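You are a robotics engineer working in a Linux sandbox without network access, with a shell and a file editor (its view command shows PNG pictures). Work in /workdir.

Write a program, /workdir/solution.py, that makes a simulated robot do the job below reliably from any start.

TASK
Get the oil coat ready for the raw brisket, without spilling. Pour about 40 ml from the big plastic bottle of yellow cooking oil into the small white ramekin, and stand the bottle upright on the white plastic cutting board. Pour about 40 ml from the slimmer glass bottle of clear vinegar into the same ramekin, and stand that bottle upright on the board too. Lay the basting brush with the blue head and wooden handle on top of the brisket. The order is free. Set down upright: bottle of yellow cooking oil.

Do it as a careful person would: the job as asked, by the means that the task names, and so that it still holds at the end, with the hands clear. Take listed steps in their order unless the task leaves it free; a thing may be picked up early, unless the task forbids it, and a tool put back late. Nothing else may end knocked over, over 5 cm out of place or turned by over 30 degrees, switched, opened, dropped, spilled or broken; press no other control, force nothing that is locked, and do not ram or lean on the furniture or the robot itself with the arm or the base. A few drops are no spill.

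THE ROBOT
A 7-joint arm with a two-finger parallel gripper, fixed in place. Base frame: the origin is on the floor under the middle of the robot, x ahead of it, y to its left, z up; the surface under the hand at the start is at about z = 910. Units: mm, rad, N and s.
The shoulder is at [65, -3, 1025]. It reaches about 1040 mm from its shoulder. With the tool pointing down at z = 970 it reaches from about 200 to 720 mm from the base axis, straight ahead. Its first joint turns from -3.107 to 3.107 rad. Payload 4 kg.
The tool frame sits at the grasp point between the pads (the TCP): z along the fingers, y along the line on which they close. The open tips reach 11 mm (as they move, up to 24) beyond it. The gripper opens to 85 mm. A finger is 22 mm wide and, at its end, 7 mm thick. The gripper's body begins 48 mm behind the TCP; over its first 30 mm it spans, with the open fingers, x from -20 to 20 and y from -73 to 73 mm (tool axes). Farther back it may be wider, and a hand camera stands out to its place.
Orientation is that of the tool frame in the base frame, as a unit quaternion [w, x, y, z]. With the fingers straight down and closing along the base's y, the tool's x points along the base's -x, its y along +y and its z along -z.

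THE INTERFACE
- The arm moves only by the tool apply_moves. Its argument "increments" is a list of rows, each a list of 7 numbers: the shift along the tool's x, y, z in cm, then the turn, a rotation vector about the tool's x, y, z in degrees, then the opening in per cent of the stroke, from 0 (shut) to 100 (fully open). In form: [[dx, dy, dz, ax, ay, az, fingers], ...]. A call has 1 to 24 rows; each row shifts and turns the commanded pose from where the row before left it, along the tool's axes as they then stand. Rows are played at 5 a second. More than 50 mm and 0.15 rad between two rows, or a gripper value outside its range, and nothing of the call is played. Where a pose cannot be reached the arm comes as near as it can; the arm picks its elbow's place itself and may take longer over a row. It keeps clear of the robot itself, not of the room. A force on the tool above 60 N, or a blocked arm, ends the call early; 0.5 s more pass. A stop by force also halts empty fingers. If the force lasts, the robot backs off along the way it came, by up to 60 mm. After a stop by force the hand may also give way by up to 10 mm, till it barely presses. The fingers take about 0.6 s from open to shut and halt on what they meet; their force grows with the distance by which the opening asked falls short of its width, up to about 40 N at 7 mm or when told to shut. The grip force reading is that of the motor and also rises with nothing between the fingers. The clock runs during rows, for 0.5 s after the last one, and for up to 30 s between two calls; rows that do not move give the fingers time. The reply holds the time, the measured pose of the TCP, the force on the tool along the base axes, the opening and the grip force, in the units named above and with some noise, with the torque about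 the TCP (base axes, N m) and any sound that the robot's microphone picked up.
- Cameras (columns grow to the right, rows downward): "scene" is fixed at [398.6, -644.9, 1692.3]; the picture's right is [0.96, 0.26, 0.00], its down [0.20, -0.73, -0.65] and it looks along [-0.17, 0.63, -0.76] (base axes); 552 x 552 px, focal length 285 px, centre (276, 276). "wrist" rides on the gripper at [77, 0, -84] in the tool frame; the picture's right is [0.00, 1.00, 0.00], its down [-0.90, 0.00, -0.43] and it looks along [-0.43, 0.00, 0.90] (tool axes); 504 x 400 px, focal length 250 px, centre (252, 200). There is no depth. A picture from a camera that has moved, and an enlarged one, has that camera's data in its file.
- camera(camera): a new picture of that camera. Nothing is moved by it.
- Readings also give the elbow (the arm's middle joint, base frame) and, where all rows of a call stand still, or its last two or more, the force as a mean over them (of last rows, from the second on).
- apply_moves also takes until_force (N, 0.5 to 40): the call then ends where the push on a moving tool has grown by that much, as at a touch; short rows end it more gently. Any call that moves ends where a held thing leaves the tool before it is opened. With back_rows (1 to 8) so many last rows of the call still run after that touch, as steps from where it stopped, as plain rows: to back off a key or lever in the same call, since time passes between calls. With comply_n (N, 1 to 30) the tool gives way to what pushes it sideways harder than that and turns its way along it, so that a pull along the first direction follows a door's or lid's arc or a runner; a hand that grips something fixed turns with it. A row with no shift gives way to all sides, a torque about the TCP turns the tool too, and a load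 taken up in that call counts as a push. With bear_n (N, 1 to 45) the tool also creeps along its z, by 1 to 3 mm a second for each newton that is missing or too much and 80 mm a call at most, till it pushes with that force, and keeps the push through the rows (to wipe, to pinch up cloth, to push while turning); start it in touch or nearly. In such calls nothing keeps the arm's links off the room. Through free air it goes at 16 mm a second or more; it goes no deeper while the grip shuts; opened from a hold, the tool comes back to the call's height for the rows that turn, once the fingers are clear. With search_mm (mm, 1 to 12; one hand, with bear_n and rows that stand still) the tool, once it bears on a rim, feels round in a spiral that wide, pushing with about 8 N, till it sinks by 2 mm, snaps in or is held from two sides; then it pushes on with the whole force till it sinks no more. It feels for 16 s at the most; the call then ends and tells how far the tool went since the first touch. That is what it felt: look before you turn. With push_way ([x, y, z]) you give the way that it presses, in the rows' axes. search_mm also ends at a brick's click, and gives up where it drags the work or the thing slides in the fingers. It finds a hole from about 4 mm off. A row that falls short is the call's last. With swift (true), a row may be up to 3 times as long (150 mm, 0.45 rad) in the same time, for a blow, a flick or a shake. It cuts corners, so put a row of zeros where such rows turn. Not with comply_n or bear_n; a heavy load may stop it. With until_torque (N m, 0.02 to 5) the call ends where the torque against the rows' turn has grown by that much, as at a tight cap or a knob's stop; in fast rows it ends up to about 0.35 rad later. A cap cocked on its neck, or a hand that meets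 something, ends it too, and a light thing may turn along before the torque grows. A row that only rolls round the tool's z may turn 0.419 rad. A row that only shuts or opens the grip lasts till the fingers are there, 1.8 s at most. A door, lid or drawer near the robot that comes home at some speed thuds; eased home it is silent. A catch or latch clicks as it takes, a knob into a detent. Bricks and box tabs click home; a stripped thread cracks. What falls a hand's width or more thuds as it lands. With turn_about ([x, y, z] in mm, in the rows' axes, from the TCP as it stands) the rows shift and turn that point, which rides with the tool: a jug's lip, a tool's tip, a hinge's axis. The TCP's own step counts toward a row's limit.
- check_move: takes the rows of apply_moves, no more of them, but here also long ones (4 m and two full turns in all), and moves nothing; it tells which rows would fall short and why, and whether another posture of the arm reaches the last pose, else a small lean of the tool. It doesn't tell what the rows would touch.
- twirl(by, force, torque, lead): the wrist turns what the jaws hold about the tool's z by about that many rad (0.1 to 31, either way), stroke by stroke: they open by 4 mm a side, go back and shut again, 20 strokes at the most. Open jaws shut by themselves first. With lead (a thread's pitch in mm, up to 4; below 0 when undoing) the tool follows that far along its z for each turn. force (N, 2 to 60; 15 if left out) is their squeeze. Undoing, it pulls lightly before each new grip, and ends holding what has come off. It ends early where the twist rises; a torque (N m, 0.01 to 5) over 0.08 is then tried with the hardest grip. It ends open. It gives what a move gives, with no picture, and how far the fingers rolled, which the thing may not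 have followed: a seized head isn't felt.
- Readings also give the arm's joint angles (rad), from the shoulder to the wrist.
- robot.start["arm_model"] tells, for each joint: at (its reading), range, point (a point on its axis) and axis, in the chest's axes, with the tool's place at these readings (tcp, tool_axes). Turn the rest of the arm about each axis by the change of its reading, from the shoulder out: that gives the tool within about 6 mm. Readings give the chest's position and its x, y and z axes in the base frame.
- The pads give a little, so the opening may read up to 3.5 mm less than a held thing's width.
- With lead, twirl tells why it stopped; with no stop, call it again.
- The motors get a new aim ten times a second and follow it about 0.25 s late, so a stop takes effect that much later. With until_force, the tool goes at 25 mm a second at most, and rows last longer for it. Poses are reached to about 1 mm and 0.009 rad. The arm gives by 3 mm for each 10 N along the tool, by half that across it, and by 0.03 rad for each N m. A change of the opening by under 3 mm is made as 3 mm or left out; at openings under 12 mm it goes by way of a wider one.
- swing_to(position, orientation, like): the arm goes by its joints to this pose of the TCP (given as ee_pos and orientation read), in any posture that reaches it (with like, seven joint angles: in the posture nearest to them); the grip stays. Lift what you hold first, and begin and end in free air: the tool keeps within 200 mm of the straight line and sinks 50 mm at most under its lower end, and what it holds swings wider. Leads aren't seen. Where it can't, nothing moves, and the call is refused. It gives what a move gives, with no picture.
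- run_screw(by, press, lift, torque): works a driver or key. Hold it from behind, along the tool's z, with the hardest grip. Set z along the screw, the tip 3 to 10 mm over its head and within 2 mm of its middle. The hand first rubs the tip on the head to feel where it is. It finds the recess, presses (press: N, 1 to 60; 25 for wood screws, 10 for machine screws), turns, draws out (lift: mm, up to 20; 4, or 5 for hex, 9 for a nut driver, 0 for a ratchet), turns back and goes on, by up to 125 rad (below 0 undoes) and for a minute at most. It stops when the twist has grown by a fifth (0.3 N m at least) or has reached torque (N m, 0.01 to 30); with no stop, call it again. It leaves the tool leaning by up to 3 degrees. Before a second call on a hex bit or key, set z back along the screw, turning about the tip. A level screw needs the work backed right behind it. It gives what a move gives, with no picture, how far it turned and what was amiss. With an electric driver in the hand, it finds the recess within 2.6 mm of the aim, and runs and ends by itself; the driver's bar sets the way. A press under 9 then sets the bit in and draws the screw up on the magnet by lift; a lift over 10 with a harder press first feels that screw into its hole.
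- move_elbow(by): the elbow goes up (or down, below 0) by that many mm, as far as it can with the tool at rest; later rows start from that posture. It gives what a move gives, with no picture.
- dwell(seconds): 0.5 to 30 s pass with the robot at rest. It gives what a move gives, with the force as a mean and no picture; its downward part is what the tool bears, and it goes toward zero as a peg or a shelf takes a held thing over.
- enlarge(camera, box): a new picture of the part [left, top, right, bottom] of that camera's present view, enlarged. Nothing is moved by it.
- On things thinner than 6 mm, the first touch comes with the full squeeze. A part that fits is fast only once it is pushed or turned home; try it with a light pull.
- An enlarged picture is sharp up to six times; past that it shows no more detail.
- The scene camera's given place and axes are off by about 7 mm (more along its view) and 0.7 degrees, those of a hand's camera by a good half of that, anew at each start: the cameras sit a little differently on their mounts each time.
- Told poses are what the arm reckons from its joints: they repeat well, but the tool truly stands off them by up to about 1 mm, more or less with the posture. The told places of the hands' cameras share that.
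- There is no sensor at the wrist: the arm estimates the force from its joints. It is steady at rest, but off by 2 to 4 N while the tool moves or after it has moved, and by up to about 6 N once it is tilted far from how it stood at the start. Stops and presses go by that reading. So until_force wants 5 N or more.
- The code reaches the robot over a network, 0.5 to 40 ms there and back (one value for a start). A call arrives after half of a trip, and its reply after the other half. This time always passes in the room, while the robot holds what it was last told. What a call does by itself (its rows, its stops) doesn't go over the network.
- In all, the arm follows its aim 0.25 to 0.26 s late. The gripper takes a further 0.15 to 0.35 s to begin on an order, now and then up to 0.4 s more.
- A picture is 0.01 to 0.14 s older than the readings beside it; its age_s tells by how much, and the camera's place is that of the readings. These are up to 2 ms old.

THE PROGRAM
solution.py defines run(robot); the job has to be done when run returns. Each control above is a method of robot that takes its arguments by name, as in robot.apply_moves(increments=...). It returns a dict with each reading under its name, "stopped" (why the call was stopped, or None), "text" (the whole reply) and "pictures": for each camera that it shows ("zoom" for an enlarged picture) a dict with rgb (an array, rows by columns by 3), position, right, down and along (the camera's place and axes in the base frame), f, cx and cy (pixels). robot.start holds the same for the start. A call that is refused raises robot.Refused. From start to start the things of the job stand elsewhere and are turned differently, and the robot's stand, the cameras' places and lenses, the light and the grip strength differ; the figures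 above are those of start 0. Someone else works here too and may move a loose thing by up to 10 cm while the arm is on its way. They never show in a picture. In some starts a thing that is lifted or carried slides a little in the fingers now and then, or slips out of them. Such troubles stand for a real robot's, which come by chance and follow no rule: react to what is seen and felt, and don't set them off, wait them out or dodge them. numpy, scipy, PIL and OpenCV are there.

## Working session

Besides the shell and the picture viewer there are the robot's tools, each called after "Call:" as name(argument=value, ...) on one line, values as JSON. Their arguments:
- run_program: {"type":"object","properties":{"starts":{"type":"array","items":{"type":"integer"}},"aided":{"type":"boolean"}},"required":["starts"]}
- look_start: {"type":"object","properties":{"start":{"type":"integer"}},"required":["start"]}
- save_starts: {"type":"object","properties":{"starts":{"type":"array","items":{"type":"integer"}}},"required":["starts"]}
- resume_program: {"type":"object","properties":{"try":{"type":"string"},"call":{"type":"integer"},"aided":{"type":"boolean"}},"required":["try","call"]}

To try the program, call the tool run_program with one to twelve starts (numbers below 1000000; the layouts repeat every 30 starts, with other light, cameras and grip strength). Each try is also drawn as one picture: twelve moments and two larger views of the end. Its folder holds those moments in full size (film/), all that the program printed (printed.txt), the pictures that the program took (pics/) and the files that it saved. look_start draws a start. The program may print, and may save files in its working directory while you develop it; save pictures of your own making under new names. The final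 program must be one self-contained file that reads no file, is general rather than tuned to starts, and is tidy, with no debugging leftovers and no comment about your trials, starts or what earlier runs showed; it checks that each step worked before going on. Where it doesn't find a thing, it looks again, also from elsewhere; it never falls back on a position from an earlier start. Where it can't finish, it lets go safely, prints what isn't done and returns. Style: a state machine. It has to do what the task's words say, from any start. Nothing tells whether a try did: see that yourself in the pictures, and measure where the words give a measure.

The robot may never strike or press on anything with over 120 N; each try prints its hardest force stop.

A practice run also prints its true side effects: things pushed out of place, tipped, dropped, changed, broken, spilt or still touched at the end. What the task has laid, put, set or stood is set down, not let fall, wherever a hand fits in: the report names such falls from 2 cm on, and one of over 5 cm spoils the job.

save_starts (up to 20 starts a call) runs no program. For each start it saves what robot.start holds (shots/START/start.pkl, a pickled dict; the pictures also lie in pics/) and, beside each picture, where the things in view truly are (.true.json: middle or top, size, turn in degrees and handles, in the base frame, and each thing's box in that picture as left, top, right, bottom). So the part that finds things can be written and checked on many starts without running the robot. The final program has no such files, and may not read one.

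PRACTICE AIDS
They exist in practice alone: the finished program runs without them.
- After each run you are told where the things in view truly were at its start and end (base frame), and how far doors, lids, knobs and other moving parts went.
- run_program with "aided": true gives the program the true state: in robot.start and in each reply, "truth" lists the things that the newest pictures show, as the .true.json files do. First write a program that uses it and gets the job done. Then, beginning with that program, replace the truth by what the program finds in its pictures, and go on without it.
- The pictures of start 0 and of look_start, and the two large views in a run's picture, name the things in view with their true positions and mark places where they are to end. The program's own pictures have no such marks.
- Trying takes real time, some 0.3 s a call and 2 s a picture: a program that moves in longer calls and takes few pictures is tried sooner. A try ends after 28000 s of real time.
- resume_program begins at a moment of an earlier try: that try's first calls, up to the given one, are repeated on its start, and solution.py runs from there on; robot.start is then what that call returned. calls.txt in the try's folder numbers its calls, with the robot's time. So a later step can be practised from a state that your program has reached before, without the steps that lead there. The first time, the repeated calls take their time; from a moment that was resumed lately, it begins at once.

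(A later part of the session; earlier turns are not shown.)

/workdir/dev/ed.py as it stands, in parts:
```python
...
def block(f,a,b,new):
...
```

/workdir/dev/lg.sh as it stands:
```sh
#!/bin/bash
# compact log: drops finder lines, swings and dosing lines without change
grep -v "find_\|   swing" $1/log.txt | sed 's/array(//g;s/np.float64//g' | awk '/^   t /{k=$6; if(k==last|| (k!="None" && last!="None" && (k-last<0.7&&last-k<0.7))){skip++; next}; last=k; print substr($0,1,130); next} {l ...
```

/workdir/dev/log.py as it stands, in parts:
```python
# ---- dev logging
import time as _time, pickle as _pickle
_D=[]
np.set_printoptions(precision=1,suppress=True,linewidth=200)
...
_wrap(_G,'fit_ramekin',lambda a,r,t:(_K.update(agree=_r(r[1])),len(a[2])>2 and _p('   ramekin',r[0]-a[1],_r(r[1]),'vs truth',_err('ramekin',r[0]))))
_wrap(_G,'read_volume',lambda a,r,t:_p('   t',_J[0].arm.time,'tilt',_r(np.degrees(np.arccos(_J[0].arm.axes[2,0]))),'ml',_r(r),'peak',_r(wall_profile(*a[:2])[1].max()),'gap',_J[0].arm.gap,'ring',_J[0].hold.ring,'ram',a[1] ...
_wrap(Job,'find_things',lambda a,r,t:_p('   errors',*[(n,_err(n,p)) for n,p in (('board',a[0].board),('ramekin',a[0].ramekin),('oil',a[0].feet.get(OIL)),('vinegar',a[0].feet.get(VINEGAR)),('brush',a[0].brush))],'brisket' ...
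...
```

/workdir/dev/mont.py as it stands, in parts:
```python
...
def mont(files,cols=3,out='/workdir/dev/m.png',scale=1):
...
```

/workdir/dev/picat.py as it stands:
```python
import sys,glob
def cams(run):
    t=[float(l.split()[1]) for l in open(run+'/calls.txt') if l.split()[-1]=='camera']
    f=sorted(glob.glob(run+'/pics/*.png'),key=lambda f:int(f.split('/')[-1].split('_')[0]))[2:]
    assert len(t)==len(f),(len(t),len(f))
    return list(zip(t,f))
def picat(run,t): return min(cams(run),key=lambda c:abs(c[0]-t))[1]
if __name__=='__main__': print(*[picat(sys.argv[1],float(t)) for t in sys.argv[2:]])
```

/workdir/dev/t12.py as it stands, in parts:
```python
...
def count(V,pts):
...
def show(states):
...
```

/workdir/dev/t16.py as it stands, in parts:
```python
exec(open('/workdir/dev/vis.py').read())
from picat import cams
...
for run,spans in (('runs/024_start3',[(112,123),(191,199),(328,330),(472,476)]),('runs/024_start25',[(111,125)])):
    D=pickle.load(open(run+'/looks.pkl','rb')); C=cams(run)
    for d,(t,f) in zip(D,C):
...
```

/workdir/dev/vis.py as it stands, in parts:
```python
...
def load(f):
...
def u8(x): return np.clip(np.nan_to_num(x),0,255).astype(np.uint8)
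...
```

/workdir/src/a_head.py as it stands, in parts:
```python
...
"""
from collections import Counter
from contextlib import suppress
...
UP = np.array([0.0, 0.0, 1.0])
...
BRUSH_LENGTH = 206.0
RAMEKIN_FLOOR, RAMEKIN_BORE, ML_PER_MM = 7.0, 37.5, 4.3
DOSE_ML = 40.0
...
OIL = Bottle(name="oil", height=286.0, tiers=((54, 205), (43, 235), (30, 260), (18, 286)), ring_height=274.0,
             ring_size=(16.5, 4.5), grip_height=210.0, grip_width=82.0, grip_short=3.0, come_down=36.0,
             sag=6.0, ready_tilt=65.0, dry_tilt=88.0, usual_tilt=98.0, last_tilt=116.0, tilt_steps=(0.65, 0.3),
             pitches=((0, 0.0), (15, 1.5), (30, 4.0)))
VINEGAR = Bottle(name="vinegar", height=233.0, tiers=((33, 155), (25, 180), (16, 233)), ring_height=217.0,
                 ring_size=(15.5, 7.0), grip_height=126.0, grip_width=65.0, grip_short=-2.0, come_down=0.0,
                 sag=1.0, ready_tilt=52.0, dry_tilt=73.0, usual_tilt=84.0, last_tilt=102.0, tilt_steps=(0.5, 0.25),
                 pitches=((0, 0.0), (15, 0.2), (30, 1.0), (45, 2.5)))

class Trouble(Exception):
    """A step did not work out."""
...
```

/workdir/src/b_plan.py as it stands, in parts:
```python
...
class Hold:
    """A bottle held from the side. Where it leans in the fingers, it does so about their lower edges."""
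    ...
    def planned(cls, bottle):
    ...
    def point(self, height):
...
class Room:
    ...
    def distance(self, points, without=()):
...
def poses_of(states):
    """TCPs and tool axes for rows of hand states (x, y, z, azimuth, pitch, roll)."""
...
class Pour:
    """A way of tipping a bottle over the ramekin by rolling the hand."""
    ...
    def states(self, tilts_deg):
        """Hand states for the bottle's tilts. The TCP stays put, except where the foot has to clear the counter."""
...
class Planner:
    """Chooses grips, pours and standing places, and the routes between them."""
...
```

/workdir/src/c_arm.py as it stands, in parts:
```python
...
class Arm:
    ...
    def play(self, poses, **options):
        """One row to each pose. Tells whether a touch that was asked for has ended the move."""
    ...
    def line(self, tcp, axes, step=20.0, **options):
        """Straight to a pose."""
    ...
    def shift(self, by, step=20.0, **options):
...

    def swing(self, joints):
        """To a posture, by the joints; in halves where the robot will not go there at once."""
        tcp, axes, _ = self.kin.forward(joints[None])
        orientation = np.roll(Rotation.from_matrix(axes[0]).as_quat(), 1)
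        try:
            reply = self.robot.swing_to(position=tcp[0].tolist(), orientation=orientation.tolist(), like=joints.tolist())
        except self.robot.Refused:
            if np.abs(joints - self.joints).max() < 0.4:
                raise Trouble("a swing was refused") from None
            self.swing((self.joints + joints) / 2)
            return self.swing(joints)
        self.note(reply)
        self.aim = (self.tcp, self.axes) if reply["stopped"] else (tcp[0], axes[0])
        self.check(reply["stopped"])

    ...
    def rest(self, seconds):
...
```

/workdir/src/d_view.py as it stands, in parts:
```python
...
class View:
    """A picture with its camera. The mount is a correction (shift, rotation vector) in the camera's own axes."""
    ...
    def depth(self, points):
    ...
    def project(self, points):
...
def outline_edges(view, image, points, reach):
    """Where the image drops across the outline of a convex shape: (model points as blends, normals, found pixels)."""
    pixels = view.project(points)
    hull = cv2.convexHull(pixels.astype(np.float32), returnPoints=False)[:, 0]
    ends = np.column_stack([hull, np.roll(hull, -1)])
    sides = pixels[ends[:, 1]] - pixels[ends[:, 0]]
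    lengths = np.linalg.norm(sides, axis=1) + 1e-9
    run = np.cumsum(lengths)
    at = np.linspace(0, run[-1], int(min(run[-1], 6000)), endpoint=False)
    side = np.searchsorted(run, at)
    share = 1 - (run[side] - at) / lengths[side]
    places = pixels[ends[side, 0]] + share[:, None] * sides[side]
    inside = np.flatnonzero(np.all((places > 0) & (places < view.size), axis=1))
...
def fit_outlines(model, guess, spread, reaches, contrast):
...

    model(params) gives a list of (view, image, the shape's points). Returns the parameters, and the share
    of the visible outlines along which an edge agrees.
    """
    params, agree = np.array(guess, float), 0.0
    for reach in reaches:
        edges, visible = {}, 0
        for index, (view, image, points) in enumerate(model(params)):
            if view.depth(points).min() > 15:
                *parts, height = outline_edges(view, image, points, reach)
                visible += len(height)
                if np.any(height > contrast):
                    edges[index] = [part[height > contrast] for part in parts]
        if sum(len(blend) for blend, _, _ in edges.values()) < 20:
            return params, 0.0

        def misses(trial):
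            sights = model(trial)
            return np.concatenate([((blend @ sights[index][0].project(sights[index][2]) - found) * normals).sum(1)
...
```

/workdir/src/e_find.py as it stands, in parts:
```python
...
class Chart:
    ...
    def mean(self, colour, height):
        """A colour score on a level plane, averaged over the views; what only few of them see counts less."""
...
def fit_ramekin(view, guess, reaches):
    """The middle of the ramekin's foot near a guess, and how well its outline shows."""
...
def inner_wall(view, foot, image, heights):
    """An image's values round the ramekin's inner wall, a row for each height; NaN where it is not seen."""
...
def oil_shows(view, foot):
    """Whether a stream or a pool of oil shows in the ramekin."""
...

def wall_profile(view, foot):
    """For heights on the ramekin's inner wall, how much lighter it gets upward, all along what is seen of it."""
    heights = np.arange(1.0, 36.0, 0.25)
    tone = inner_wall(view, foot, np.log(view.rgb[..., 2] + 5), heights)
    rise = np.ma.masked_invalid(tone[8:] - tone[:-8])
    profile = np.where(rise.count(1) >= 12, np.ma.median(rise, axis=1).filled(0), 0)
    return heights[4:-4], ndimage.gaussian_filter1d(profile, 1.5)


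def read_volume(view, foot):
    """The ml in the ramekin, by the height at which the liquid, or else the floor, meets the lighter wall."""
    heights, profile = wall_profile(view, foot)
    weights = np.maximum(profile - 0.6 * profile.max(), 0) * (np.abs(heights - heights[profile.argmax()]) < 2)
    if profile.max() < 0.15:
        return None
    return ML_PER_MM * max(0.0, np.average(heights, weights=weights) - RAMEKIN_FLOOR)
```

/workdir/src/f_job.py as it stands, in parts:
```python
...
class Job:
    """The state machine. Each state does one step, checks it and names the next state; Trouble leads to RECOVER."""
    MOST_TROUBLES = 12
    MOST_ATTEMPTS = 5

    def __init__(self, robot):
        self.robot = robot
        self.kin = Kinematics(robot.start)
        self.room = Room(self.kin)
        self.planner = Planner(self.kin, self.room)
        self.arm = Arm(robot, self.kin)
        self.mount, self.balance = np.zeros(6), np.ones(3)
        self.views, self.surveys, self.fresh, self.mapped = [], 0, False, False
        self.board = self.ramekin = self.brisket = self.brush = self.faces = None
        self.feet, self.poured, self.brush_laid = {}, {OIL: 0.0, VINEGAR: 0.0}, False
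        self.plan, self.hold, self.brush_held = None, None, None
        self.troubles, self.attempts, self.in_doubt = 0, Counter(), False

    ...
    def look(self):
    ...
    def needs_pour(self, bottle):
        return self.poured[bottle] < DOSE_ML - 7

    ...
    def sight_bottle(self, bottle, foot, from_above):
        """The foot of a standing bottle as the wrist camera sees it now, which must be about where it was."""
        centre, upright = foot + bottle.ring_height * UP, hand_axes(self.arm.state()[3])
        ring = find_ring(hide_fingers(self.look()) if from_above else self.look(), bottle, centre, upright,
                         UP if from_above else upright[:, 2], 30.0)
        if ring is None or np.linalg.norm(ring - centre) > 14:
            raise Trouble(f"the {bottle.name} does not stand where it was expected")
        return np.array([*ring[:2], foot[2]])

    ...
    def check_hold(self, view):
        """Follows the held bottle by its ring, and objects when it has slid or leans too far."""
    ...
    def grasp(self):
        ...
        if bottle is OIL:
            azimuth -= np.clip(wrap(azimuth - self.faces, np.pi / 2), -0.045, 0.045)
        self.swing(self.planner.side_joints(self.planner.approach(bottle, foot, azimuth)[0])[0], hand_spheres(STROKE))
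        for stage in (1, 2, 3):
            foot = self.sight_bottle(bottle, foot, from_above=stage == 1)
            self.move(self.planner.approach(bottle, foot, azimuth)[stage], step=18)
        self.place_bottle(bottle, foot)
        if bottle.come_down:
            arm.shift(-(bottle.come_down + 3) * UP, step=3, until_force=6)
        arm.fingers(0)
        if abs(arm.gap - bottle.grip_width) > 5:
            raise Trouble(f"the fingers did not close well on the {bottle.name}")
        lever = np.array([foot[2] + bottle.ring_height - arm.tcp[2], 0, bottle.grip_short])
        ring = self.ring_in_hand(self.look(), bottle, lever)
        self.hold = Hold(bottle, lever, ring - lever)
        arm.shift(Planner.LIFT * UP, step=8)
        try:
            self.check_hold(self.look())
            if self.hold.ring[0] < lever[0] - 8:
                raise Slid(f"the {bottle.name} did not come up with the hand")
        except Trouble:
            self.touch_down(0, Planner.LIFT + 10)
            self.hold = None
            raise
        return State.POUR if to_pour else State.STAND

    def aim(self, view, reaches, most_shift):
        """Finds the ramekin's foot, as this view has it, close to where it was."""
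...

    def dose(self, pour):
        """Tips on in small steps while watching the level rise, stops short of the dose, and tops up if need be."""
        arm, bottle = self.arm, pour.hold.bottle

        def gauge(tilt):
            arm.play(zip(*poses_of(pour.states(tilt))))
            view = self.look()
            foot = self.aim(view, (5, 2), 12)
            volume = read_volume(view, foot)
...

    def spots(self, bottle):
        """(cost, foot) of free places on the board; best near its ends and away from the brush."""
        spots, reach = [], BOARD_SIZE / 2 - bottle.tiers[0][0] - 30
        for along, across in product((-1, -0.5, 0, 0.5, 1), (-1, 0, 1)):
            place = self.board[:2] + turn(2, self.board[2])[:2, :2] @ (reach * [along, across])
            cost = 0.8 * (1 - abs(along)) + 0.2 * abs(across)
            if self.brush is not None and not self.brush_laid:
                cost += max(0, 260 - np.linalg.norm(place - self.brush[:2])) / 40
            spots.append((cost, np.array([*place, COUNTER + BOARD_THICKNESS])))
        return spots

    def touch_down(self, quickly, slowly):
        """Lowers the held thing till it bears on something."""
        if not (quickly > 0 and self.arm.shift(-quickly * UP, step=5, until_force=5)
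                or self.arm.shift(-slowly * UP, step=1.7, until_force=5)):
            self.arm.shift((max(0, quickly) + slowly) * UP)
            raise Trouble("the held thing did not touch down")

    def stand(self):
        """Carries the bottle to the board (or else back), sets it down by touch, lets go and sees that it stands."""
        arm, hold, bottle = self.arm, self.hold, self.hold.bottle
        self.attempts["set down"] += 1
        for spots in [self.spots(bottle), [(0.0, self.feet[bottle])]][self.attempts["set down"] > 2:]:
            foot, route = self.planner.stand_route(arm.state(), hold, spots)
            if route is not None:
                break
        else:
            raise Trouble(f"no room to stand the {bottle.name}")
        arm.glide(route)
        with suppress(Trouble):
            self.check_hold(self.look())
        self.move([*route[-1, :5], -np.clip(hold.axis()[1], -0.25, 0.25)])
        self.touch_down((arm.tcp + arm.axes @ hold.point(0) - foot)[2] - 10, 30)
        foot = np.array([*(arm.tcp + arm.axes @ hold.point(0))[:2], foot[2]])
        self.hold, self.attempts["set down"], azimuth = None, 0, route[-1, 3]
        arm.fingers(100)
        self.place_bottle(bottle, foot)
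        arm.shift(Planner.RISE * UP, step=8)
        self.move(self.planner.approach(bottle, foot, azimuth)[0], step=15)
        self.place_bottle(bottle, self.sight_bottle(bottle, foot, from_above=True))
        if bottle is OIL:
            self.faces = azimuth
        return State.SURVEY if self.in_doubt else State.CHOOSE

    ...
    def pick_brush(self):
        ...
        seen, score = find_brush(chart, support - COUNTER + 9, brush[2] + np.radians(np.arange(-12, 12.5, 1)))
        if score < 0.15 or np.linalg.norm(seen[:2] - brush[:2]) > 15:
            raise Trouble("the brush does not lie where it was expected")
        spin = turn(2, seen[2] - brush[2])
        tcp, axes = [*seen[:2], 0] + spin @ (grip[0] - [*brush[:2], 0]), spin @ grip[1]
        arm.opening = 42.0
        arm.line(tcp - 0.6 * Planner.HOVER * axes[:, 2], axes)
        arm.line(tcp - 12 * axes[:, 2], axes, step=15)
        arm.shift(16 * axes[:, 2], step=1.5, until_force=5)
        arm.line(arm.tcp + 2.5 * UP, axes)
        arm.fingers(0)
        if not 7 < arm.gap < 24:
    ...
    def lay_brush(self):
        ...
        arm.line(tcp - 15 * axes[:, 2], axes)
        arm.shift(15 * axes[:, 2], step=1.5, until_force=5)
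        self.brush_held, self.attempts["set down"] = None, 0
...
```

```bash
cd /workdir; python3 dev/crop.py runs/024_start3 118.1 122.4 172.5 194.6 197.9 198.7 329.4 475.7; dev/lg.sh runs/024_start25 150 | sed -n 1,70p
```

```text
== survey 0.0 cpu 1
   mount [ 2.2 -2.5  2.7] [ 3.1  3.6 -1. ] 0.84
   errors ('board', [2.9, 1.5])) ('ramekin', [2.3, 0.4])) ('oil', [0.4, 0.5])) ('vinegar', [ 3. , -1.5])) ('brush', [3., 2.])) brisket ([ 639.7, -125.
== choose 38.4 cpu 13
   pour az [75.  0.] 1 112.0 gap [31.3] legs 3 cpu 0.4
   grip oil 60.0 pour cpu 1.4
== grasp 38.4 cpu 33
   ring [0.  0.8 2.6] vs truth [0.  0.9 3.3]
   ring [-0.3  0.3 -0. ] vs truth [0.  1.1 3.3]
   ring [-0.3 -0.7 -0. ] vs truth [0.  0.5 3.3]
   touch [ 576.4  261.5 1121.1] [ 5.2 -9.9  1.4]
   fingers 0 gap 82.8 tcp [ 576.4  261.  1121.4] t 89.0
   hold ring [62.7 -0.2  3. ] bias [-0.2  1.4  0. ] gap 82.8 mid [-68.3   0.1   3. ] true ([-67.8,  -0.1,   0.5]), 0)
== pour 90.4 cpu 33
   pour az [75.  0.] 1 112.0 gap [31.6] legs 2 cpu 0.1
   hold ring [55.3 -3.9  3. ] bias [-0.2  1.4  0. ] gap 79.2 mid [-75.5   2.7   3. ] true ([-74.9,   2.9,   1.4]), 63)
   ramekin [-1.4 -0.2  1. ] 0.99 vs truth [0.9 0.3]
   t 101.8 tilt 88.06 ml None peak 0.06 gap 79.2 ring [56. -4.  3.] ram [-0.2 -1.1  1.2] 1.0
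   t 115.4 tilt 98.19 ml 0.0 peak 0.17 gap 79.2 ring [55.9 -4.5  3. ] ram [-0.4 -1.3  0.9] 0.98
   t 116.2 tilt 98.27 ml 13.57 peak 0.7 gap 79.2 ring [56.1 -4.5  3. ] ram [-0.4 -1.3  0.9] 0.98
   t 117.0 tilt 98.27 ml 21.98 peak 0.71 gap 79.2 ring [56.  -4.6  3. ] ram [-0.4 -1.3  0.9] 0.99
   t 117.9 tilt 98.27 ml 27.25 peak 0.74 gap 79.2 ring [56.  -4.7  3. ] ram [-0.4 -1.3  0.9] 1.0
   t 118.7 tilt 98.27 ml 30.11 peak 0.76 gap 79.2 ring [56.  -4.6  3. ] ram [-0.4 -1.3  0.9] 1.0
   t 119.5 tilt 98.27 ml 33.95 peak 0.74 gap 79.2 ring [56.  -4.6  3. ] ram [-0.4 -1.4  0.9] 0.98
   t 120.4 tilt 98.27 ml 41.37 peak 0.74 gap 79.2 ring [56.  -4.5  3. ] ram [-0.4 -1.3  0.9] 0.96
   t 124.0 tilt 93.46 ml 46.78 peak 0.48 gap 79.2 ring [56.  -4.5  3. ] ram [-0.3 -1.1  1. ] 1.0
== stand 126.8 cpu 36
   stand [457.2 697.6 921. ] 70.0 legs 2 cpu 0.3
   hold ring [52.5 -6.2  3. ] bias [-0.2  1.4  0. ] gap 77.2 mid [-78.1   4.6   3. ] true ([-79.6,   2.8,   1. ]), 3)
   touch [ 457.9  696.9 1155. ] [ 3.  -6.8 -2.3]
   fingers 100 gap 85.2 tcp [ 457.6  697.  1154.7] t 138.9
   TRUTH bottle of cooking oil [ 459.  697. 1090.] -> [ 450.  699. 1064.] tilt 0 at 143.3
   ring [ 0.  -4.9 -1.5] vs truth [0.  0.8 2.5]
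== choose 143.3 cpu 37
   pour az [-40.   0.] 1 100.0 gap [27.3] legs 2 cpu 0.1
   grip vinegar -25.0 pour cpu 1.3
== grasp 143.3 cpu 38
   ring [ 0.   0.  -2.9] vs truth [0.  0.1 0.4]
   ring [-0.9  1.2  0. ] vs truth [0.  1.3 0.4]
   ring [-0.6 -0.2  0. ] vs truth [0.  1.2 0.4]
   fingers 0 gap 64.4 tcp [ 449.3  326.8 1036.4] t 159.4
   hold ring [90.7  0.1 -2. ] bias [-0.9  1.   0. ] gap 64.4 mid [-9.8  0.  -2. ] true ([-10.3,   0.1,  -2.8]), 0)
== pour 160.8 cpu 38
   pour az [-40.   0.] 1 100.0 gap [27.3] legs 2 cpu 0.1
   hold ring [90.7  0.3 -2. ] bias [-0.9  1.   0. ] gap 64.4 mid [-9.8  0.  -2. ] true ([-9.8,  0. , -2.7]), 52)
   ramekin [-4.3  1.1  2.9] 0.0 vs truth [-3.2  2.5]
!! pour Trouble('the ramekin is not where it was expected') 172.1
== recover 172.1 cpu 39
== stand 172.1 cpu 39
   stand [435.8 528.1 921. ] -15.0 legs 2 cpu 0.5
   hold ring [91.   0.8 -2. ] bias [-0.9  1.   0. ] gap 64.0 mid [-9.5  0.1 -2. ] true ([-10.3,   0.3,  -2.8]), 0)
   touch [ 435.9  527.7 1066.3] [ 6.4 -4.2 -6.3]
   fingers 100 gap 84.8 tcp [ 436.1  527.7 1066.5] t 182.8
   TRUTH bottle of vinegar [ 433.  529. 1068.] -> [ 433.  528. 1037.] tilt 0 at 187.6
   ring [0.  2.2 0.8] vs truth [0.  1.8 1. ]
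== survey 187.6 cpu 40
   mount [ 2.8 -2.6  1.5] [ 2.9  3.2 -2.1] 0.9
   errors ('board', [4.6, 1.2])) ('ramekin', [2.8, 0. ])) ('oil', [4.9, 6.1])) ('vinegar', [4.5, 2. ])) ('brush', [ 3., -1.])) brisket ([ 640.1, -127.
== choose 230.5 cpu 51
   pour az [80.  0.] 1 100.0 gap [27.3] legs 2 cpu 0.1
   grip vinegar 125.0 pour cpu 1.4
== grasp 230.5 cpu 70
   ring [ 0.  -2.7  0.8] vs truth [ 0.   2.1 -0.1]
   ring [0.3 0.3 0. ] vs truth [ 0.   2.4 -0.1]
   ring [ 0.2 -0.  -0. ] vs truth [ 0.   2.4 -0.1]
   fingers 0 gap 65.2 tcp [ 433.1  531.5 1047.8] t 279.2
   hold ring [90.6  0.1 -2. ] bias [0.4 3.1 0. ] gap 65.2 mid [-9.9  0.  -2. ] true ([-9.5,  0.4, -1.9]), 0)
== pour 280.6 cpu 70
   pour az [80.  0.] 1 100.0 gap [27.3] legs 2 cpu 0.1
   hold ring [88.3 -1.7 -2. ] bias [0.4 3.1 0. ] gap 65.2 mid [-12.2  -0.1  -2. ] true ([-11. ,   0.2,  -2.2]), 52)
```

View /workdir/dev/m.png

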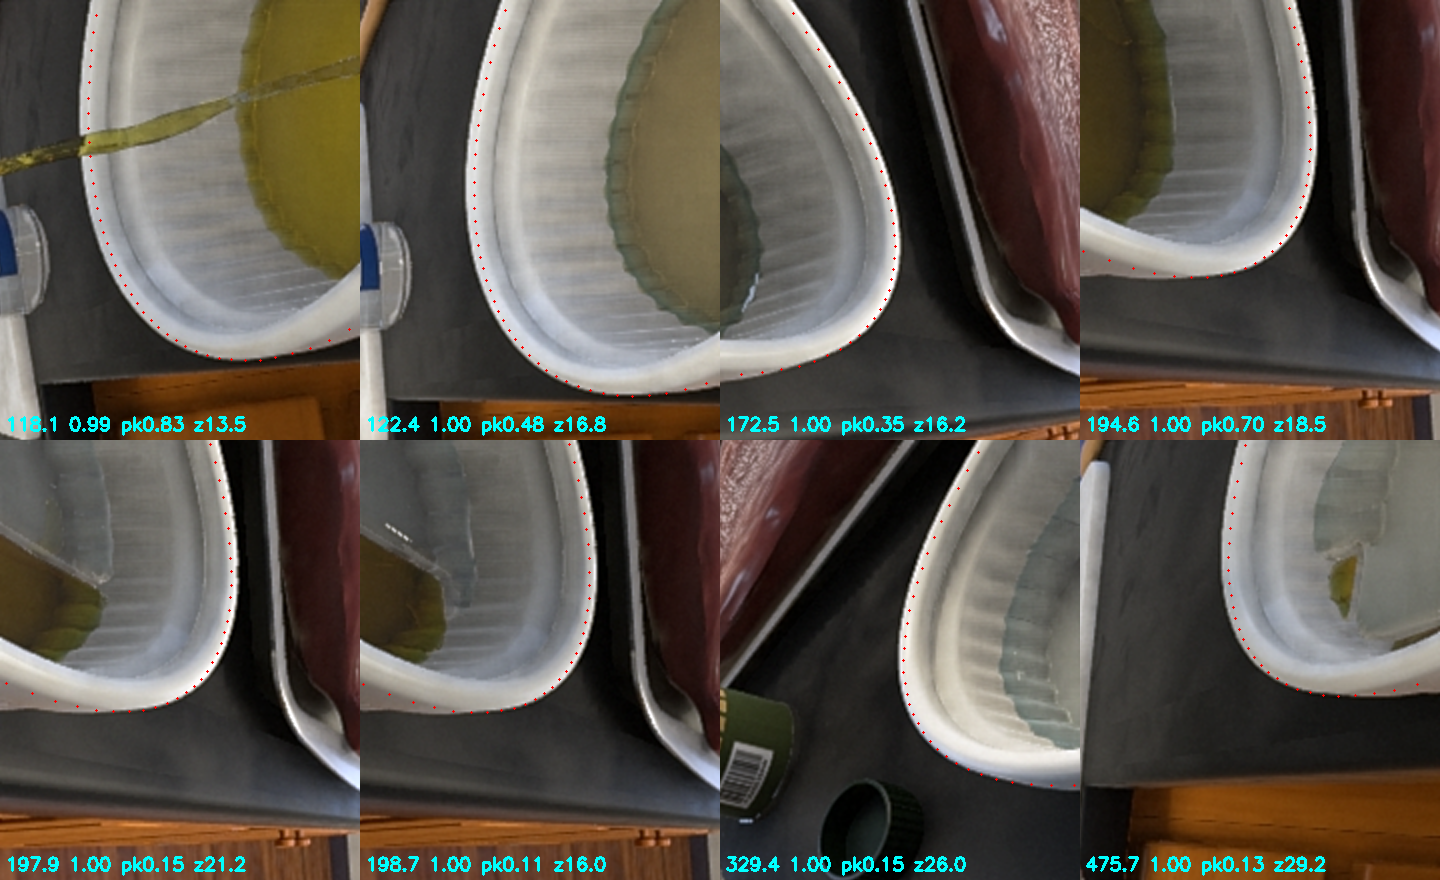

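```bash
cd /workdir; python3 - <<'P'
import sys; sys.path.insert(0,'dev'); from ed import *
sub(D,'''            if view.depth(points).min() > 15:
                *parts, height = outline_edges(view, image, points, reach)
''','''            if view.depth(points.mean(0)) > 30:
                *parts, height = outline_edges(view, image, points, reach)
''')
block(D,'    pixels = view.project(points)\n    hull','    ends = np','''    pixels, front = view.project(points), np.flatnonzero(view.depth(points) > 12)
    hull = front[cv2.convexHull(pixels[front].astype(np.float32), returnPoints=False)[:, 0]]
''')
P
cat > dev/unroll.py <<'P'
exec(open('/workdir/dev/vis.py').read())
from picat import cams
ims=[]
for a in sys.argv[1:]:
    if not a[0].isdigit(): run=a; D=pickle.load(open(run+'/looks.pkl','rb')); C=cams(run); continue
    i=int(np.argmin([abs(t-float(a)) for t,f in C])); d=D[i]; v=View(load(C[i][1]),d['mount'],d['balance'])
    foot,ag=fit_ramekin(v,d['ramekin'],(5,2)); h=np.arange(1,44,.25)
    u=np.dstack([inner_wall(v,foot,np.ascontiguousarray(v.rgb[...,c]),h) for c in range(3)])
    k=np.isfinite(u[60,:,0]); ang=np.angle(np.exp(1j*np.radians(np.arange(0,360,1.5)))[k].mean()) if k.any() else 0
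    u=np.roll(u,120-int(np.degrees(ang)/1.5),1)[::-1,60:180]
    u=u*150/np.nanmedian(u[40:60]); im=cv2.resize(u8(u),None,fx=2.2,fy=1.5); cv2.putText(im,'%s %.2f'%(a,ag),(3,250),0,0.5,(255,0,255),1); ims.append(im)
mont(ims,6,scale=1)
P
python3 dev/unroll.py runs/024_start3 172.5 191.4 192.2 192.9 194.6 196.2 197 197.9 198.7 322.9 329.4 473.2 474.1 474.9 475.7 runs/024_start25 172.1 291 124
```

```text
(no output)
```

View /workdir/dev/m.png

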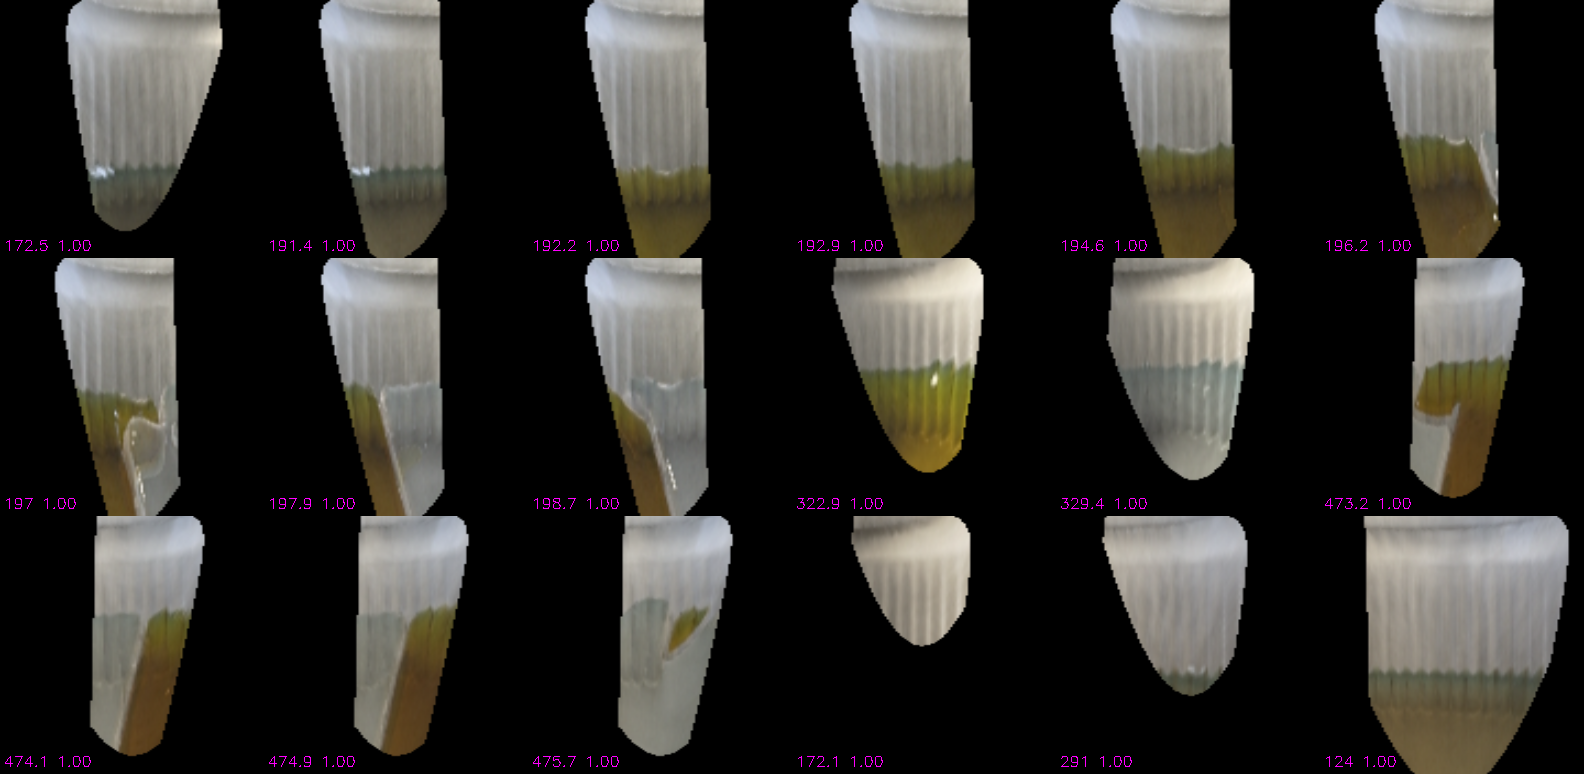

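```bash
cd /workdir; cat > dev/mkwalls.py <<'P'
exec(open('/workdir/dev/vis.py').read())
from picat import cams
for run in sys.argv[1:]:
    D=pickle.load(open(run+'/looks.pkl','rb')); C=cams(run); out=[]
    for d,(t,f) in zip(D,C):
        if d['state']=='pour' and abs(d['axes'][2,0])<0.35:
            v=View(load(f),d['mount'],d['balance']); foot,ag=fit_ramekin(v,d['ramekin'],(7,3,2)); h=np.arange(1,44,.25)
            u=np.dstack([inner_wall(v,foot,np.ascontiguousarray(v.rgb[...,c]),h) for c in range(3)])
            out.append((t,d['bottle'],np.degrees(np.arccos(d['axes'][2,0])),ag,foot-d['ramekin'],u))
    pickle.dump(out,open('dev/walls_'+run.split('/')[-1]+'.pkl','wb')); print(run,len(out))
P
python3 dev/mkwalls.py runs/024_start3 & python3 dev/mkwalls.py runs/024_start25 runs/019_start3 runs/019_start25; wait
cat > dev/t20.py <<'P'
exec(open('/workdir/dev/vis.py').read())
H=np.arange(1,44,.25)
def prof(u,w,cap,n=6):
    L=np.log(u+5)@np.array(w,float); r=L[2*n:]-L[:-2*n]; r=np.ma.masked_invalid(np.clip(r,-cap/3,cap))
    p=np.where(r.count(1)>=10,r.mean(1).filled(0),0); p=ndimage.gaussian_filter1d(p,1.5); h=H[n:-n]; p[h>36]=0
    pk=[i for i in range(1,len(p)-1) if p[i]>=p[i-1] and p[i]>p[i+1] and p[i]>0.03]
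    return ' '.join('%.1f:%.2f'%(h[i],p[i]/cap) for i in sorted(pk,key=lambda i:-p[i])[:3]).ljust(30)
for run,spans in (('024_start3',[(110,123),(172,173),(191,199),(328,330),(472,476)]),('024_start25',[(114,117),(123,125),(290,293)])):
    for t,b,tilt,ag,df,u in pickle.load(open(f'dev/walls_{run}.pkl','rb')):
        if any(a<t<b for a,b in spans): print(t,'%.1f'%tilt,prof(u,(1,0,1),.4),prof(u,(3,-2,1),.4),prof(u,(5,-4,.5),.4),prof(u,(4,-4,.6),.3))
P
python3 dev/t20.py
```

```text
runs/024_start25 45
runs/019_start3 22
runs/019_start25 0
runs/024_start3 101
110.7 95.9 35.8:0.65 33.2:0.37 11.2:0.37  35.8:0.62 11.5:0.37 33.0:0.35  36.0:0.42 11.5:0.26 32.8:0.23  36.0:0.19 11.8:0.14 32.2:0.10 
111.5 96.3 35.8:0.64 33.0:0.42 11.5:0.34  35.8:0.61 33.0:0.39 11.5:0.33  36.0:0.42 33.2:0.26 11.5:0.23  36.0:0.20 11.5:0.12 33.2:0.11 
112.4 97.1 36.0:0.64 11.2:0.43 32.8:0.37  36.0:0.62 11.2:0.41 32.8:0.35  36.0:0.43 11.2:0.28 32.8:0.22  36.0:0.20 11.2:0.13           
113.2 97.8 35.8:0.67 11.2:0.38 33.2:0.38  35.8:0.64 11.2:0.37 33.2:0.35  36.0:0.44 11.2:0.25 33.2:0.23  36.0:0.21 11.2:0.12 33.0:0.10 
114.0 98.2 36.0:0.63 11.2:0.43 32.8:0.36  36.0:0.61 11.2:0.41 32.5:0.34  36.0:0.43 11.2:0.29 32.5:0.22  36.0:0.20 11.5:0.15           
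114.8 99.0 35.8:0.67 33.2:0.40 11.8:0.37  36.0:0.65 33.2:0.38 11.8:0.35  36.0:0.45 33.2:0.25 11.8:0.24  36.0:0.21 12.0:0.11 33.2:0.11 
115.6 99.7 35.8:0.67 33.2:0.40 11.8:0.39  35.8:0.64 11.8:0.38 33.0:0.36  36.0:0.45 11.8:0.27 32.8:0.22  36.0:0.21 11.8:0.14           
116.5 100.0 10.5:0.97 36.0:0.66 33.2:0.34  10.8:0.94 36.0:0.64 33.2:0.32  11.5:0.51 36.0:0.46 33.2:0.21  11.0:0.52 36.0:0.22           
117.3 100.0 11.0:0.95 35.8:0.64 18.0:0.22  11.2:0.94 35.8:0.62 18.2:0.20  12.0:0.80 36.0:0.45 18.5:0.13  11.8:0.81 36.0:0.22           
118.1 100.0 13.2:1.00 35.8:0.65 18.5:0.18  13.2:0.99 35.8:0.63 18.5:0.17  13.8:0.93 36.0:0.44 18.8:0.12  13.8:0.92 36.0:0.21 33.5:0.11 
118.9 100.0 15.8:1.00 36.0:0.65 26.2:0.17  16.0:1.00 36.0:0.64 25.5:0.16  16.0:0.99 36.0:0.47 24.8:0.11  16.0:0.99 36.0:0.24 9.0:0.13  
122.5 94.9 17.0:1.00 35.8:0.64 33.2:0.35  17.0:1.00 36.0:0.62 33.2:0.32  17.0:1.00 36.0:0.45 25.5:0.09  17.0:1.00 36.0:0.22           
172.5 73.0 15.2:0.93 11.2:0.72 35.5:0.56  15.2:0.94 35.5:0.53 11.0:0.52  15.5:0.94 35.5:0.35 31.8:0.22  15.8:0.94 35.5:0.16 32.0:0.12 
191.4 84.0 15.2:0.99 11.8:0.90 35.5:0.60  15.5:0.99 11.8:0.68 35.5:0.54  15.5:0.98 35.5:0.31 30.2:0.20  15.8:0.98 35.5:0.12 30.0:0.11 
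192.2 84.7 15.0:1.00 35.5:0.66 30.5:0.33  15.0:1.00 11.8:0.72 35.5:0.61  15.2:0.93 11.5:0.44 35.5:0.37  15.2:0.86 35.2:0.16 30.8:0.12 
193.0 84.6 16.5:1.00 35.5:0.64 30.8:0.29  16.5:1.00 35.5:0.59 30.8:0.28  16.8:0.99 35.2:0.36 30.0:0.18  16.8:0.98 35.0:0.16 28.5:0.11 
193.8 85.3 17.2:1.00 35.5:0.61 30.0:0.31  17.5:1.00 35.2:0.56 30.0:0.31  17.5:1.00 34.8:0.34 30.2:0.23  17.8:1.00 34.5:0.16 30.5:0.12 
194.6 85.3 18.8:1.00 35.2:0.61 29.8:0.29  19.0:0.99 35.0:0.55 14.0:0.47  19.0:0.99 34.8:0.33 29.5:0.21  19.0:0.98 34.8:0.15 29.5:0.12 
195.4 85.3 19.8:1.00 35.5:0.62 14.5:0.51  20.0:1.00 35.2:0.56 14.2:0.33  20.2:0.98 35.2:0.34 29.8:0.19  20.2:0.97 35.0:0.15 27.5:0.10 
196.3 85.3 20.5:0.79 35.5:0.62 13.8:0.59  20.5:0.79 35.2:0.56 13.8:0.48  20.5:0.77 35.0:0.32 13.8:0.28  20.5:0.74 34.8:0.13 28.2:0.11 
197.1 85.3 20.5:0.80 35.5:0.61 13.2:0.38  20.5:0.79 35.5:0.56 13.0:0.36  20.8:0.72 35.2:0.33 13.0:0.31  20.8:0.68 29.8:0.14 35.2:0.14 
197.9 85.6 15.0:0.71 35.8:0.61 21.0:0.58  15.0:0.60 21.2:0.58 35.5:0.55  22.0:0.59 14.8:0.35 35.5:0.32  22.2:0.56 34.0:0.14 35.5:0.13 
198.7 85.6 15.2:0.70 35.5:0.60 30.0:0.29  15.2:0.59 35.5:0.55 23.2:0.38  23.2:0.50 35.2:0.33 15.5:0.32  23.5:0.47 35.2:0.14 31.5:0.12 
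328.6 75.9 26.0:0.98 24.0:0.94 35.8:0.59  26.0:0.98 35.8:0.58 17.0:0.13  26.0:0.98 35.8:0.44            26.0:0.98 35.8:0.22 33.8:0.15 
329.5 76.3 26.2:0.92 35.8:0.61 17.0:0.48  26.0:0.99 35.8:0.60 17.0:0.42  26.0:1.00 35.8:0.45 17.0:0.23  26.0:0.99 35.8:0.23           
472.5 85.3 25.2:0.90 36.0:0.57 32.0:0.31  25.2:0.90 36.0:0.55 32.0:0.28  25.2:0.88 36.0:0.37 31.8:0.16  25.2:0.86 36.0:0.17 14.8:0.17 
473.2 86.0 25.8:0.95 36.0:0.54 33.0:0.35  26.0:0.94 36.0:0.51 33.2:0.32  26.2:0.92 36.0:0.35 33.5:0.20  26.2:0.91 36.0:0.16           
474.1 86.0 27.0:0.93 36.0:0.55 32.5:0.39  27.0:0.94 36.0:0.52 32.8:0.37  27.5:0.91 36.0:0.35 32.8:0.24  27.8:0.87 36.0:0.15 32.8:0.11 
474.9 86.0 27.0:0.96 36.0:0.54 32.8:0.37  27.0:0.97 36.0:0.51 32.8:0.34  27.5:0.91 36.0:0.34 33.0:0.21  27.8:0.84 36.0:0.16           
475.7 86.0 29.0:0.75 36.0:0.54 19.2:0.11  29.0:0.75 36.0:0.51 19.2:0.11  29.2:0.69 36.0:0.34 19.8:0.13  29.2:0.61 36.0:0.15 19.8:0.12 
114.6 97.8 35.5:0.69 10.2:0.46 31.8:0.37  35.5:0.66 10.2:0.44 31.5:0.35  35.5:0.44 10.5:0.30 31.2:0.22  35.5:0.21 10.5:0.14           
115.4 98.2 35.8:0.61 10.2:0.47 32.0:0.36  35.8:0.59 10.2:0.45 31.8:0.33  35.8:0.41 10.2:0.30 31.8:0.21  36.0:0.19 10.5:0.14           
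116.2 98.3 10.5:0.99 35.5:0.65 32.5:0.39  10.5:0.98 35.5:0.63 32.5:0.36  10.8:0.67 35.8:0.44 32.2:0.22  10.5:0.68 35.8:0.21           
124.0 93.5 17.8:1.00 35.5:0.63 13.8:0.52  17.8:1.00 35.5:0.61 23.2:0.17  18.0:1.00 35.5:0.41 23.0:0.10  18.0:1.00 35.5:0.19           
292.4 73.1 17.5:1.00 36.0:0.64 32.0:0.40  17.5:1.00 36.0:0.61 32.0:0.37  17.8:1.00 36.0:0.40 32.2:0.23  17.8:1.00 36.0:0.17 32.8:0.10 
```

```bash
cd /workdir; cat > dev/t21.py <<'P'
exec(open('/workdir/dev/vis.py').read())
def cam(tcp,axes,err=np.zeros(6)):
    R=np.array([[0,1,0],[-.902,0,-.431],[-.431,0,.902]])
    return View(dict(rgb=np.ones((400,504,3)),position=tcp+axes@[77,0,-84],right=axes@R[0],down=axes@R[1],along=axes@R[2],f=250,cx=252,cy=200),err)
foot=np.array([500,0,910.]); rng=np.random.default_rng(0)
for b,levels in ((OIL,(10,17)),(VINEGAR,(14,26))):
  for p in (0,10,15,20,30,45):
    row=[]
    for h in (100,112,124):
        pour=Pour(Hold.planned(b),foot,0.,np.radians(p),1,h); n=[]
        for k in range(30):
            e=np.r_[rng.normal(0,1,3)*[3,3,6],rng.normal(0,.006,3)]; m=[]
            for tilt in (b.dry_tilt,b.usual_tilt-4,b.usual_tilt+4):
                tcp,ax=poses_of(pour.states(tilt)); v=cam(tcp[0],ax[0],e)
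                m.append(np.isfinite(inner_wall(v,foot+np.r_[rng.normal(0,2,2),0],np.ones((400,504),np.float32),np.array(levels,float)-1.5)).sum(1))
            n.append(m)
        n=np.percentile(n,10,axis=0).astype(int); row.append(' '.join('%2d/%2d'%tuple(x) for x in n))
    print(b.name,p,' | '.join(row))
P
python3 dev/t21.py
```

```text
oil 0 52/68 51/57 28/38 |  0/ 0 29/49 30/40 |  0/ 0  0/ 0  0/26
oil 10 69/72 57/62 41/47 | 63/73 63/66 47/52 | 30/50 53/60 41/48
oil 15 82/83 68/71 51/57 | 77/81 67/70 54/58 | 66/76 68/70 51/55
oil 20 83/85 69/72 58/63 | 84/85 69/71 56/60 | 88/90 73/75 56/59
oil 30 88/88 78/79 64/67 | 97/97 84/84 67/70 | 96/96 80/80 66/69
oil 45 110/108 92/91 81/82 | 106/105 92/92 75/76 | 110/107 90/89 78/79
vinegar 0  0/ 0  0/16  0/22 |  0/ 0  0/ 0  0/ 0 |  0/ 0  0/ 0  0/ 0
vinegar 10 32/47 38/40 23/29 |  0/38 26/46 27/33 |  0/35  0/35 28/35
vinegar 15 52/53 41/43 28/32 | 45/55 46/47 30/33 | 39/52 42/50 32/36
vinegar 20 57/56 46/47 32/35 | 57/63 47/47 33/36 | 50/56 48/48 32/34
vinegar 30 70/65 55/54 42/44 | 72/66 54/53 42/43 | 78/73 59/57 44/45
vinegar 45 67/60 56/53 44/44 | 72/63 54/51 42/41 | 95/72 62/59 48/48
```

```bash
cd /workdir; python3 - <<'P'
import sys; sys.path.insert(0,'dev'); from ed import *
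sub(A,'RAMEKIN_FLOOR, RAMEKIN_BORE, ML_PER_MM = 7.0, 37.5, 4.3','RAMEKIN_FLOOR, RAMEKIN_BORE, ML_PER_MM = 7.3, 37.5, 4.3')
sub(A,'pitches=((0, 0.0), (15, 1.5), (30, 4.0)))','pitches=((7, 0.0), (18, 1.5), (30, 4.0)))')
sub(A,'pitches=((0, 0.0), (15, 0.2), (30, 1.0), (45, 2.5)))','pitches=((25, 0.0), (35, 0.3), (15, 1.5), (45, 1.5)))')
sub(A,'from collections import Counter','import time\nfrom collections import Counter')
block(E,'def wall_profile(',None,'''def wall_profile(view, foot):
    """For heights on the ramekin's inner wall, how clearly a liquid ends there (0 to 1; NaN where it is not seen).

    Under oil the wall looks yellow or olive, and under vinegar a little bluish.
    """
    heights = np.arange(3.0, 36.0, 0.25)
    dryness = inner_wall(view, foot, np.log(view.rgb + 5) @ np.float32([4, -4, 0.6]), heights)
    rise = np.ma.masked_invalid(np.clip((dryness[12:] - dryness[:-12]) / 0.3, -0.33, 1))
    profile = ndimage.gaussian_filter1d(rise.mean(1).filled(0), 1.5)
    return heights[6:-6], np.where(rise.count(1) >= 10, profile, np.nan)


def read_volume(view, foot, last):
    """The ml in the ramekin, which were `last` a moment ago; None where the level does not show."""
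    heights, profile = wall_profile(view, foot)
    volumes = ML_PER_MM * (heights - RAMEKIN_FLOOR)
    edges = np.nan_to_num(profile) * (volumes > last - 20) * (volumes < last + 45)
    if edges.max() < 0.3:
        return 0.0 if last < 8 and np.isfinite(profile[volumes > 15]).all() else None
    parts, count = ndimage.label(edges > max(0.29, 0.55 * edges.max()))
    top = parts == count
    return max(0.0, np.average(volumes[top], weights=edges[top] - 0.25))
''')
block(F,'    def dose(self, pour):','    def spots(','''    def gauge(self, pour, tilt):
        """Tips the bottle to a tilt and looks: the ml in the ramekin or None, and whether the first oil has come."""
        self.arm.play(zip(*poses_of(pour.states(tilt))))
        view = self.look()
        foot = self.aim(view, (5, 2), 12)
        volume = read_volume(view, foot, self.level)
        if volume is not None:
            self.level = volume
        self.check_hold(view)
        return volume, pour.hold.bottle is OIL and self.level < 8 and oil_shows(view, foot)

    def settled_level(self, pour, tilt):
        """The ml in the ramekin while nothing runs."""
        volumes = []
        for _ in range(8):
            volume, _ = self.gauge(pour, tilt)
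            volumes += [volume] * (volume is not None)
            if len(volumes) == 3:
                self.level = np.median(volumes)
                return self.level
        raise Trouble("the level in the ramekin cannot be read")

    def let_run(self, pour, tilt, goal):
        """Tips on in small steps till the level is about to reach the goal or is lost from sight. Gives the last tilt."""
        arm, bottle = self.arm, pour.hold.bottle
        start, running, pause = self.level, False, 0
        record = [(arm.time - 1, start), (arm.time, start)]
        while arm.time - record[-1][0] < 2:
            volume, stream = self.gauge(pour, tilt)
            if volume is not None:
                record.append((arm.time, volume))
                self.poured[bottle] = volume - self.base[bottle]
            flow, level = np.polyfit(*(np.array(record[-3:]) - [arm.time, 0]).T, 1)
            if not running and (stream or level > start + 2.5):
                running, pause = True, 2
            seconds_left = (goal - level - self.RUN_ON[0]) / max(flow, 0.5) - self.RUN_ON[1]
            if running and seconds_left < 0.7:
                time.sleep(max(0.0, seconds_left))
                break
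            pause -= 1
            if pause < 0 and volume is not None and flow < 1.0 + (goal - level) / 15:
                tilt += bottle.tilt_steps[running]
                pause = int(running)
            if tilt > bottle.last_tilt:
                raise Trouble(f"no more {bottle.name} comes")
        return tilt

    def dose(self, pour):
        """Pours while watching the level, reads it again at rest, and tops up if need be."""
        bottle = pour.hold.bottle
        tilt = bottle.dry_tilt
        if bottle not in self.base:
            self.base[bottle] = self.settled_level(pour, tilt)
        for _ in range(4):
            tilt = self.let_run(pour, tilt, self.base[bottle] + DOSE_ML)
            self.arm.play(zip(*poses_of(pour.states(tilt - 5))))
            self.arm.rest(1.0)
            self.poured[bottle] = self.settled_level(pour, tilt - 5) - self.base[bottle]
            if not self.needs_pour(bottle):
                print(f"poured {self.poured[bottle]:.0f} ml of {bottle.name}")
                return
            tilt -= 1.5
        raise Trouble(f"too little {bottle.name} has come")

''')
sub(F,'''    MOST_ATTEMPTS = 5
''','''    MOST_ATTEMPTS = 5
    RUN_ON = 2.0, 0.35      # what still runs after the order to tip back: ml, and seconds' worth of the flow
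''')
sub(F,'''        self.plan, self.hold, self.brush_held = None, None, None
''','''        self.level, self.base = 0.0, {OIL: 0.0}
        self.plan, self.hold, self.brush_held = None, None, None
''')
sub(F,'DOSE_ML - 7','DOSE_ML - 6')
sub(F,'np.linalg.norm(ring - centre) > 14','np.linalg.norm(ring - centre) > 20')
block(F,'    def touch_down(','    def stand(','''    def touch_down(self, expected):
        """Lowers the held bottle till it bears on something, which it should do after the expected distance."""
        start = self.arm.aim
        if expected > 12:
            self.arm.shift((10 - expected) * UP, step=5, until_force=14)
        if not self.arm.touch(start[0] - expected * UP, -18 * UP, 10):
            self.arm.line(*start)
            raise Trouble("the bottle did not touch down")

''')
sub(F,"self.touch_down(0, Planner.LIFT + 10)","self.touch_down(Planner.LIFT)")
sub(F,"self.touch_down((arm.tcp + arm.axes @ hold.point(0) - foot)[2] - 10, 30)","self.touch_down((arm.tcp + arm.axes @ hold.point(0) - foot)[2])")
sub(F,"arm.shift(-(bottle.come_down + 3) * UP, step=3, until_force=6)","arm.touch(arm.aim[0] - bottle.come_down * UP, -3 * UP, 6, step=3)")
sub(F,"arm.shift(16 * axes[:, 2], step=1.5, until_force=5)","arm.touch(tcp, 4 * axes[:, 2], 7)")
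sub(F,"arm.shift(15 * axes[:, 2], step=1.5, until_force=5)","arm.touch(tcp, np.zeros(3), 5)")
sub(C,'''    def swing(self, joints):''','''    def touch(self, expected, beyond, force, step=1.6):
        """Slowly to a place and beyond it; tells whether a touch came. An early one counts only if it comes again."""
        axes, before = self.aim[1], np.full(3, np.inf)
        while self.line(expected + beyond, axes, step, until_force=force):
            left = np.linalg.norm(expected + beyond - self.tcp) - np.linalg.norm(beyond)
            if left < 4 or np.linalg.norm(self.tcp - before) < 2:
                return True
            before = self.tcp
        return False

    def swing(self, joints):''')
L='dev/log.py'
sub(L,"_r(wall_profile(*a[:2])[1].max())","_r(np.nanmax(np.r_[0,wall_profile(*a[:2])[1]]))")
P
cat > dev/t22.py <<'P'
exec(open('/workdir/dev/vis.py').read())
from picat import cams
run=sys.argv[1]; D=pickle.load(open(run+'/looks.pkl','rb')); C=cams(run); last=0.; out=[]
for d,(t,f) in zip(D,C):
    if d['state']=='pour' and abs(d['axes'][2,0])<0.35:
        v=View(load(f),d['mount'],d['balance']); foot,ag=fit_ramekin(v,d['ramekin'],(5,2)); r=read_volume(v,foot,last); last=last if r is None else r
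        out.append('%.0f:%s'%(t,'-' if r is None else '%.1f'%r))
print(' '.join(out))
P
python3 dev/t22.py runs/024_start3 & python3 dev/t22.py runs/024_start25; wait
```

```text
101:0.0 102:0.0 103:0.0 104:0.0 104:0.0 105:0.0 106:0.0 107:0.0 108:0.0 109:0.0 110:0.0 110:0.0 111:0.0 112:0.0 113:0.0 114:0.0 115:0.0 115:0.0 116:13.3 117:22.0 118:27.6 119:30.4 120:34.2 120:43.0 124:46.5 170:- 292:44.9 293:46.8 294:46.6 295:47.3 296:46.1 297:45.6 298:46.3 298:45.4 299:45.7 300:45.7 301:45.8 302:45.9 303:45.8 303:45.9 304:45.9 305:46.0 306:46.1 436:46.8 437:49.5
100:0.0 101:0.0 102:0.0 102:0.0 103:0.0 104:0.0 105:0.0 106:0.0 106:0.0 107:0.0 108:0.0 109:0.0 110:0.0 111:0.0 112:0.0 112:0.0 113:0.0 114:0.0 115:0.0 116:0.0 116:14.9 117:19.3 118:28.0 119:37.5 122:42.1 172:38.8 172:38.2 173:38.1 174:38.2 175:38.2 176:38.0 177:38.1 177:38.0 178:38.1 179:38.1 180:38.0 181:38.1 182:37.7 182:37.7 183:37.7 184:37.7 185:37.8 186:37.8 186:38.1 187:38.1 188:37.7 189:37.6 190:37.7 191:37.5 191:37.5 192:34.7 193:40.0 194:44.5 195:50.6 195:55.1 196:58.5 197:60.0 198:65.1 199:69.6 322:81.1 323:78.5 324:78.5 324:78.6 325:78.4 326:79.9 327:80.2 328:79.8 329:78.4 330:80.9 450:76.9 451:76.5 452:76.4 453:76.6 454:76.4 454:76.7 455:76.5 456:77.0 457:77.0 458:76.5 458:77.1 459:76.2 460:77.1 461:77.1 462:77.0 463:77.0 463:77.9 464:78.0 465:77.1 466:78.0 467:77.6 468:78.0 468:77.6 469:77.6 470:77.6 471:77.7 472:78.0 472:78.9 473:82.9 474:87.5 475:88.4 476:94.8
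```

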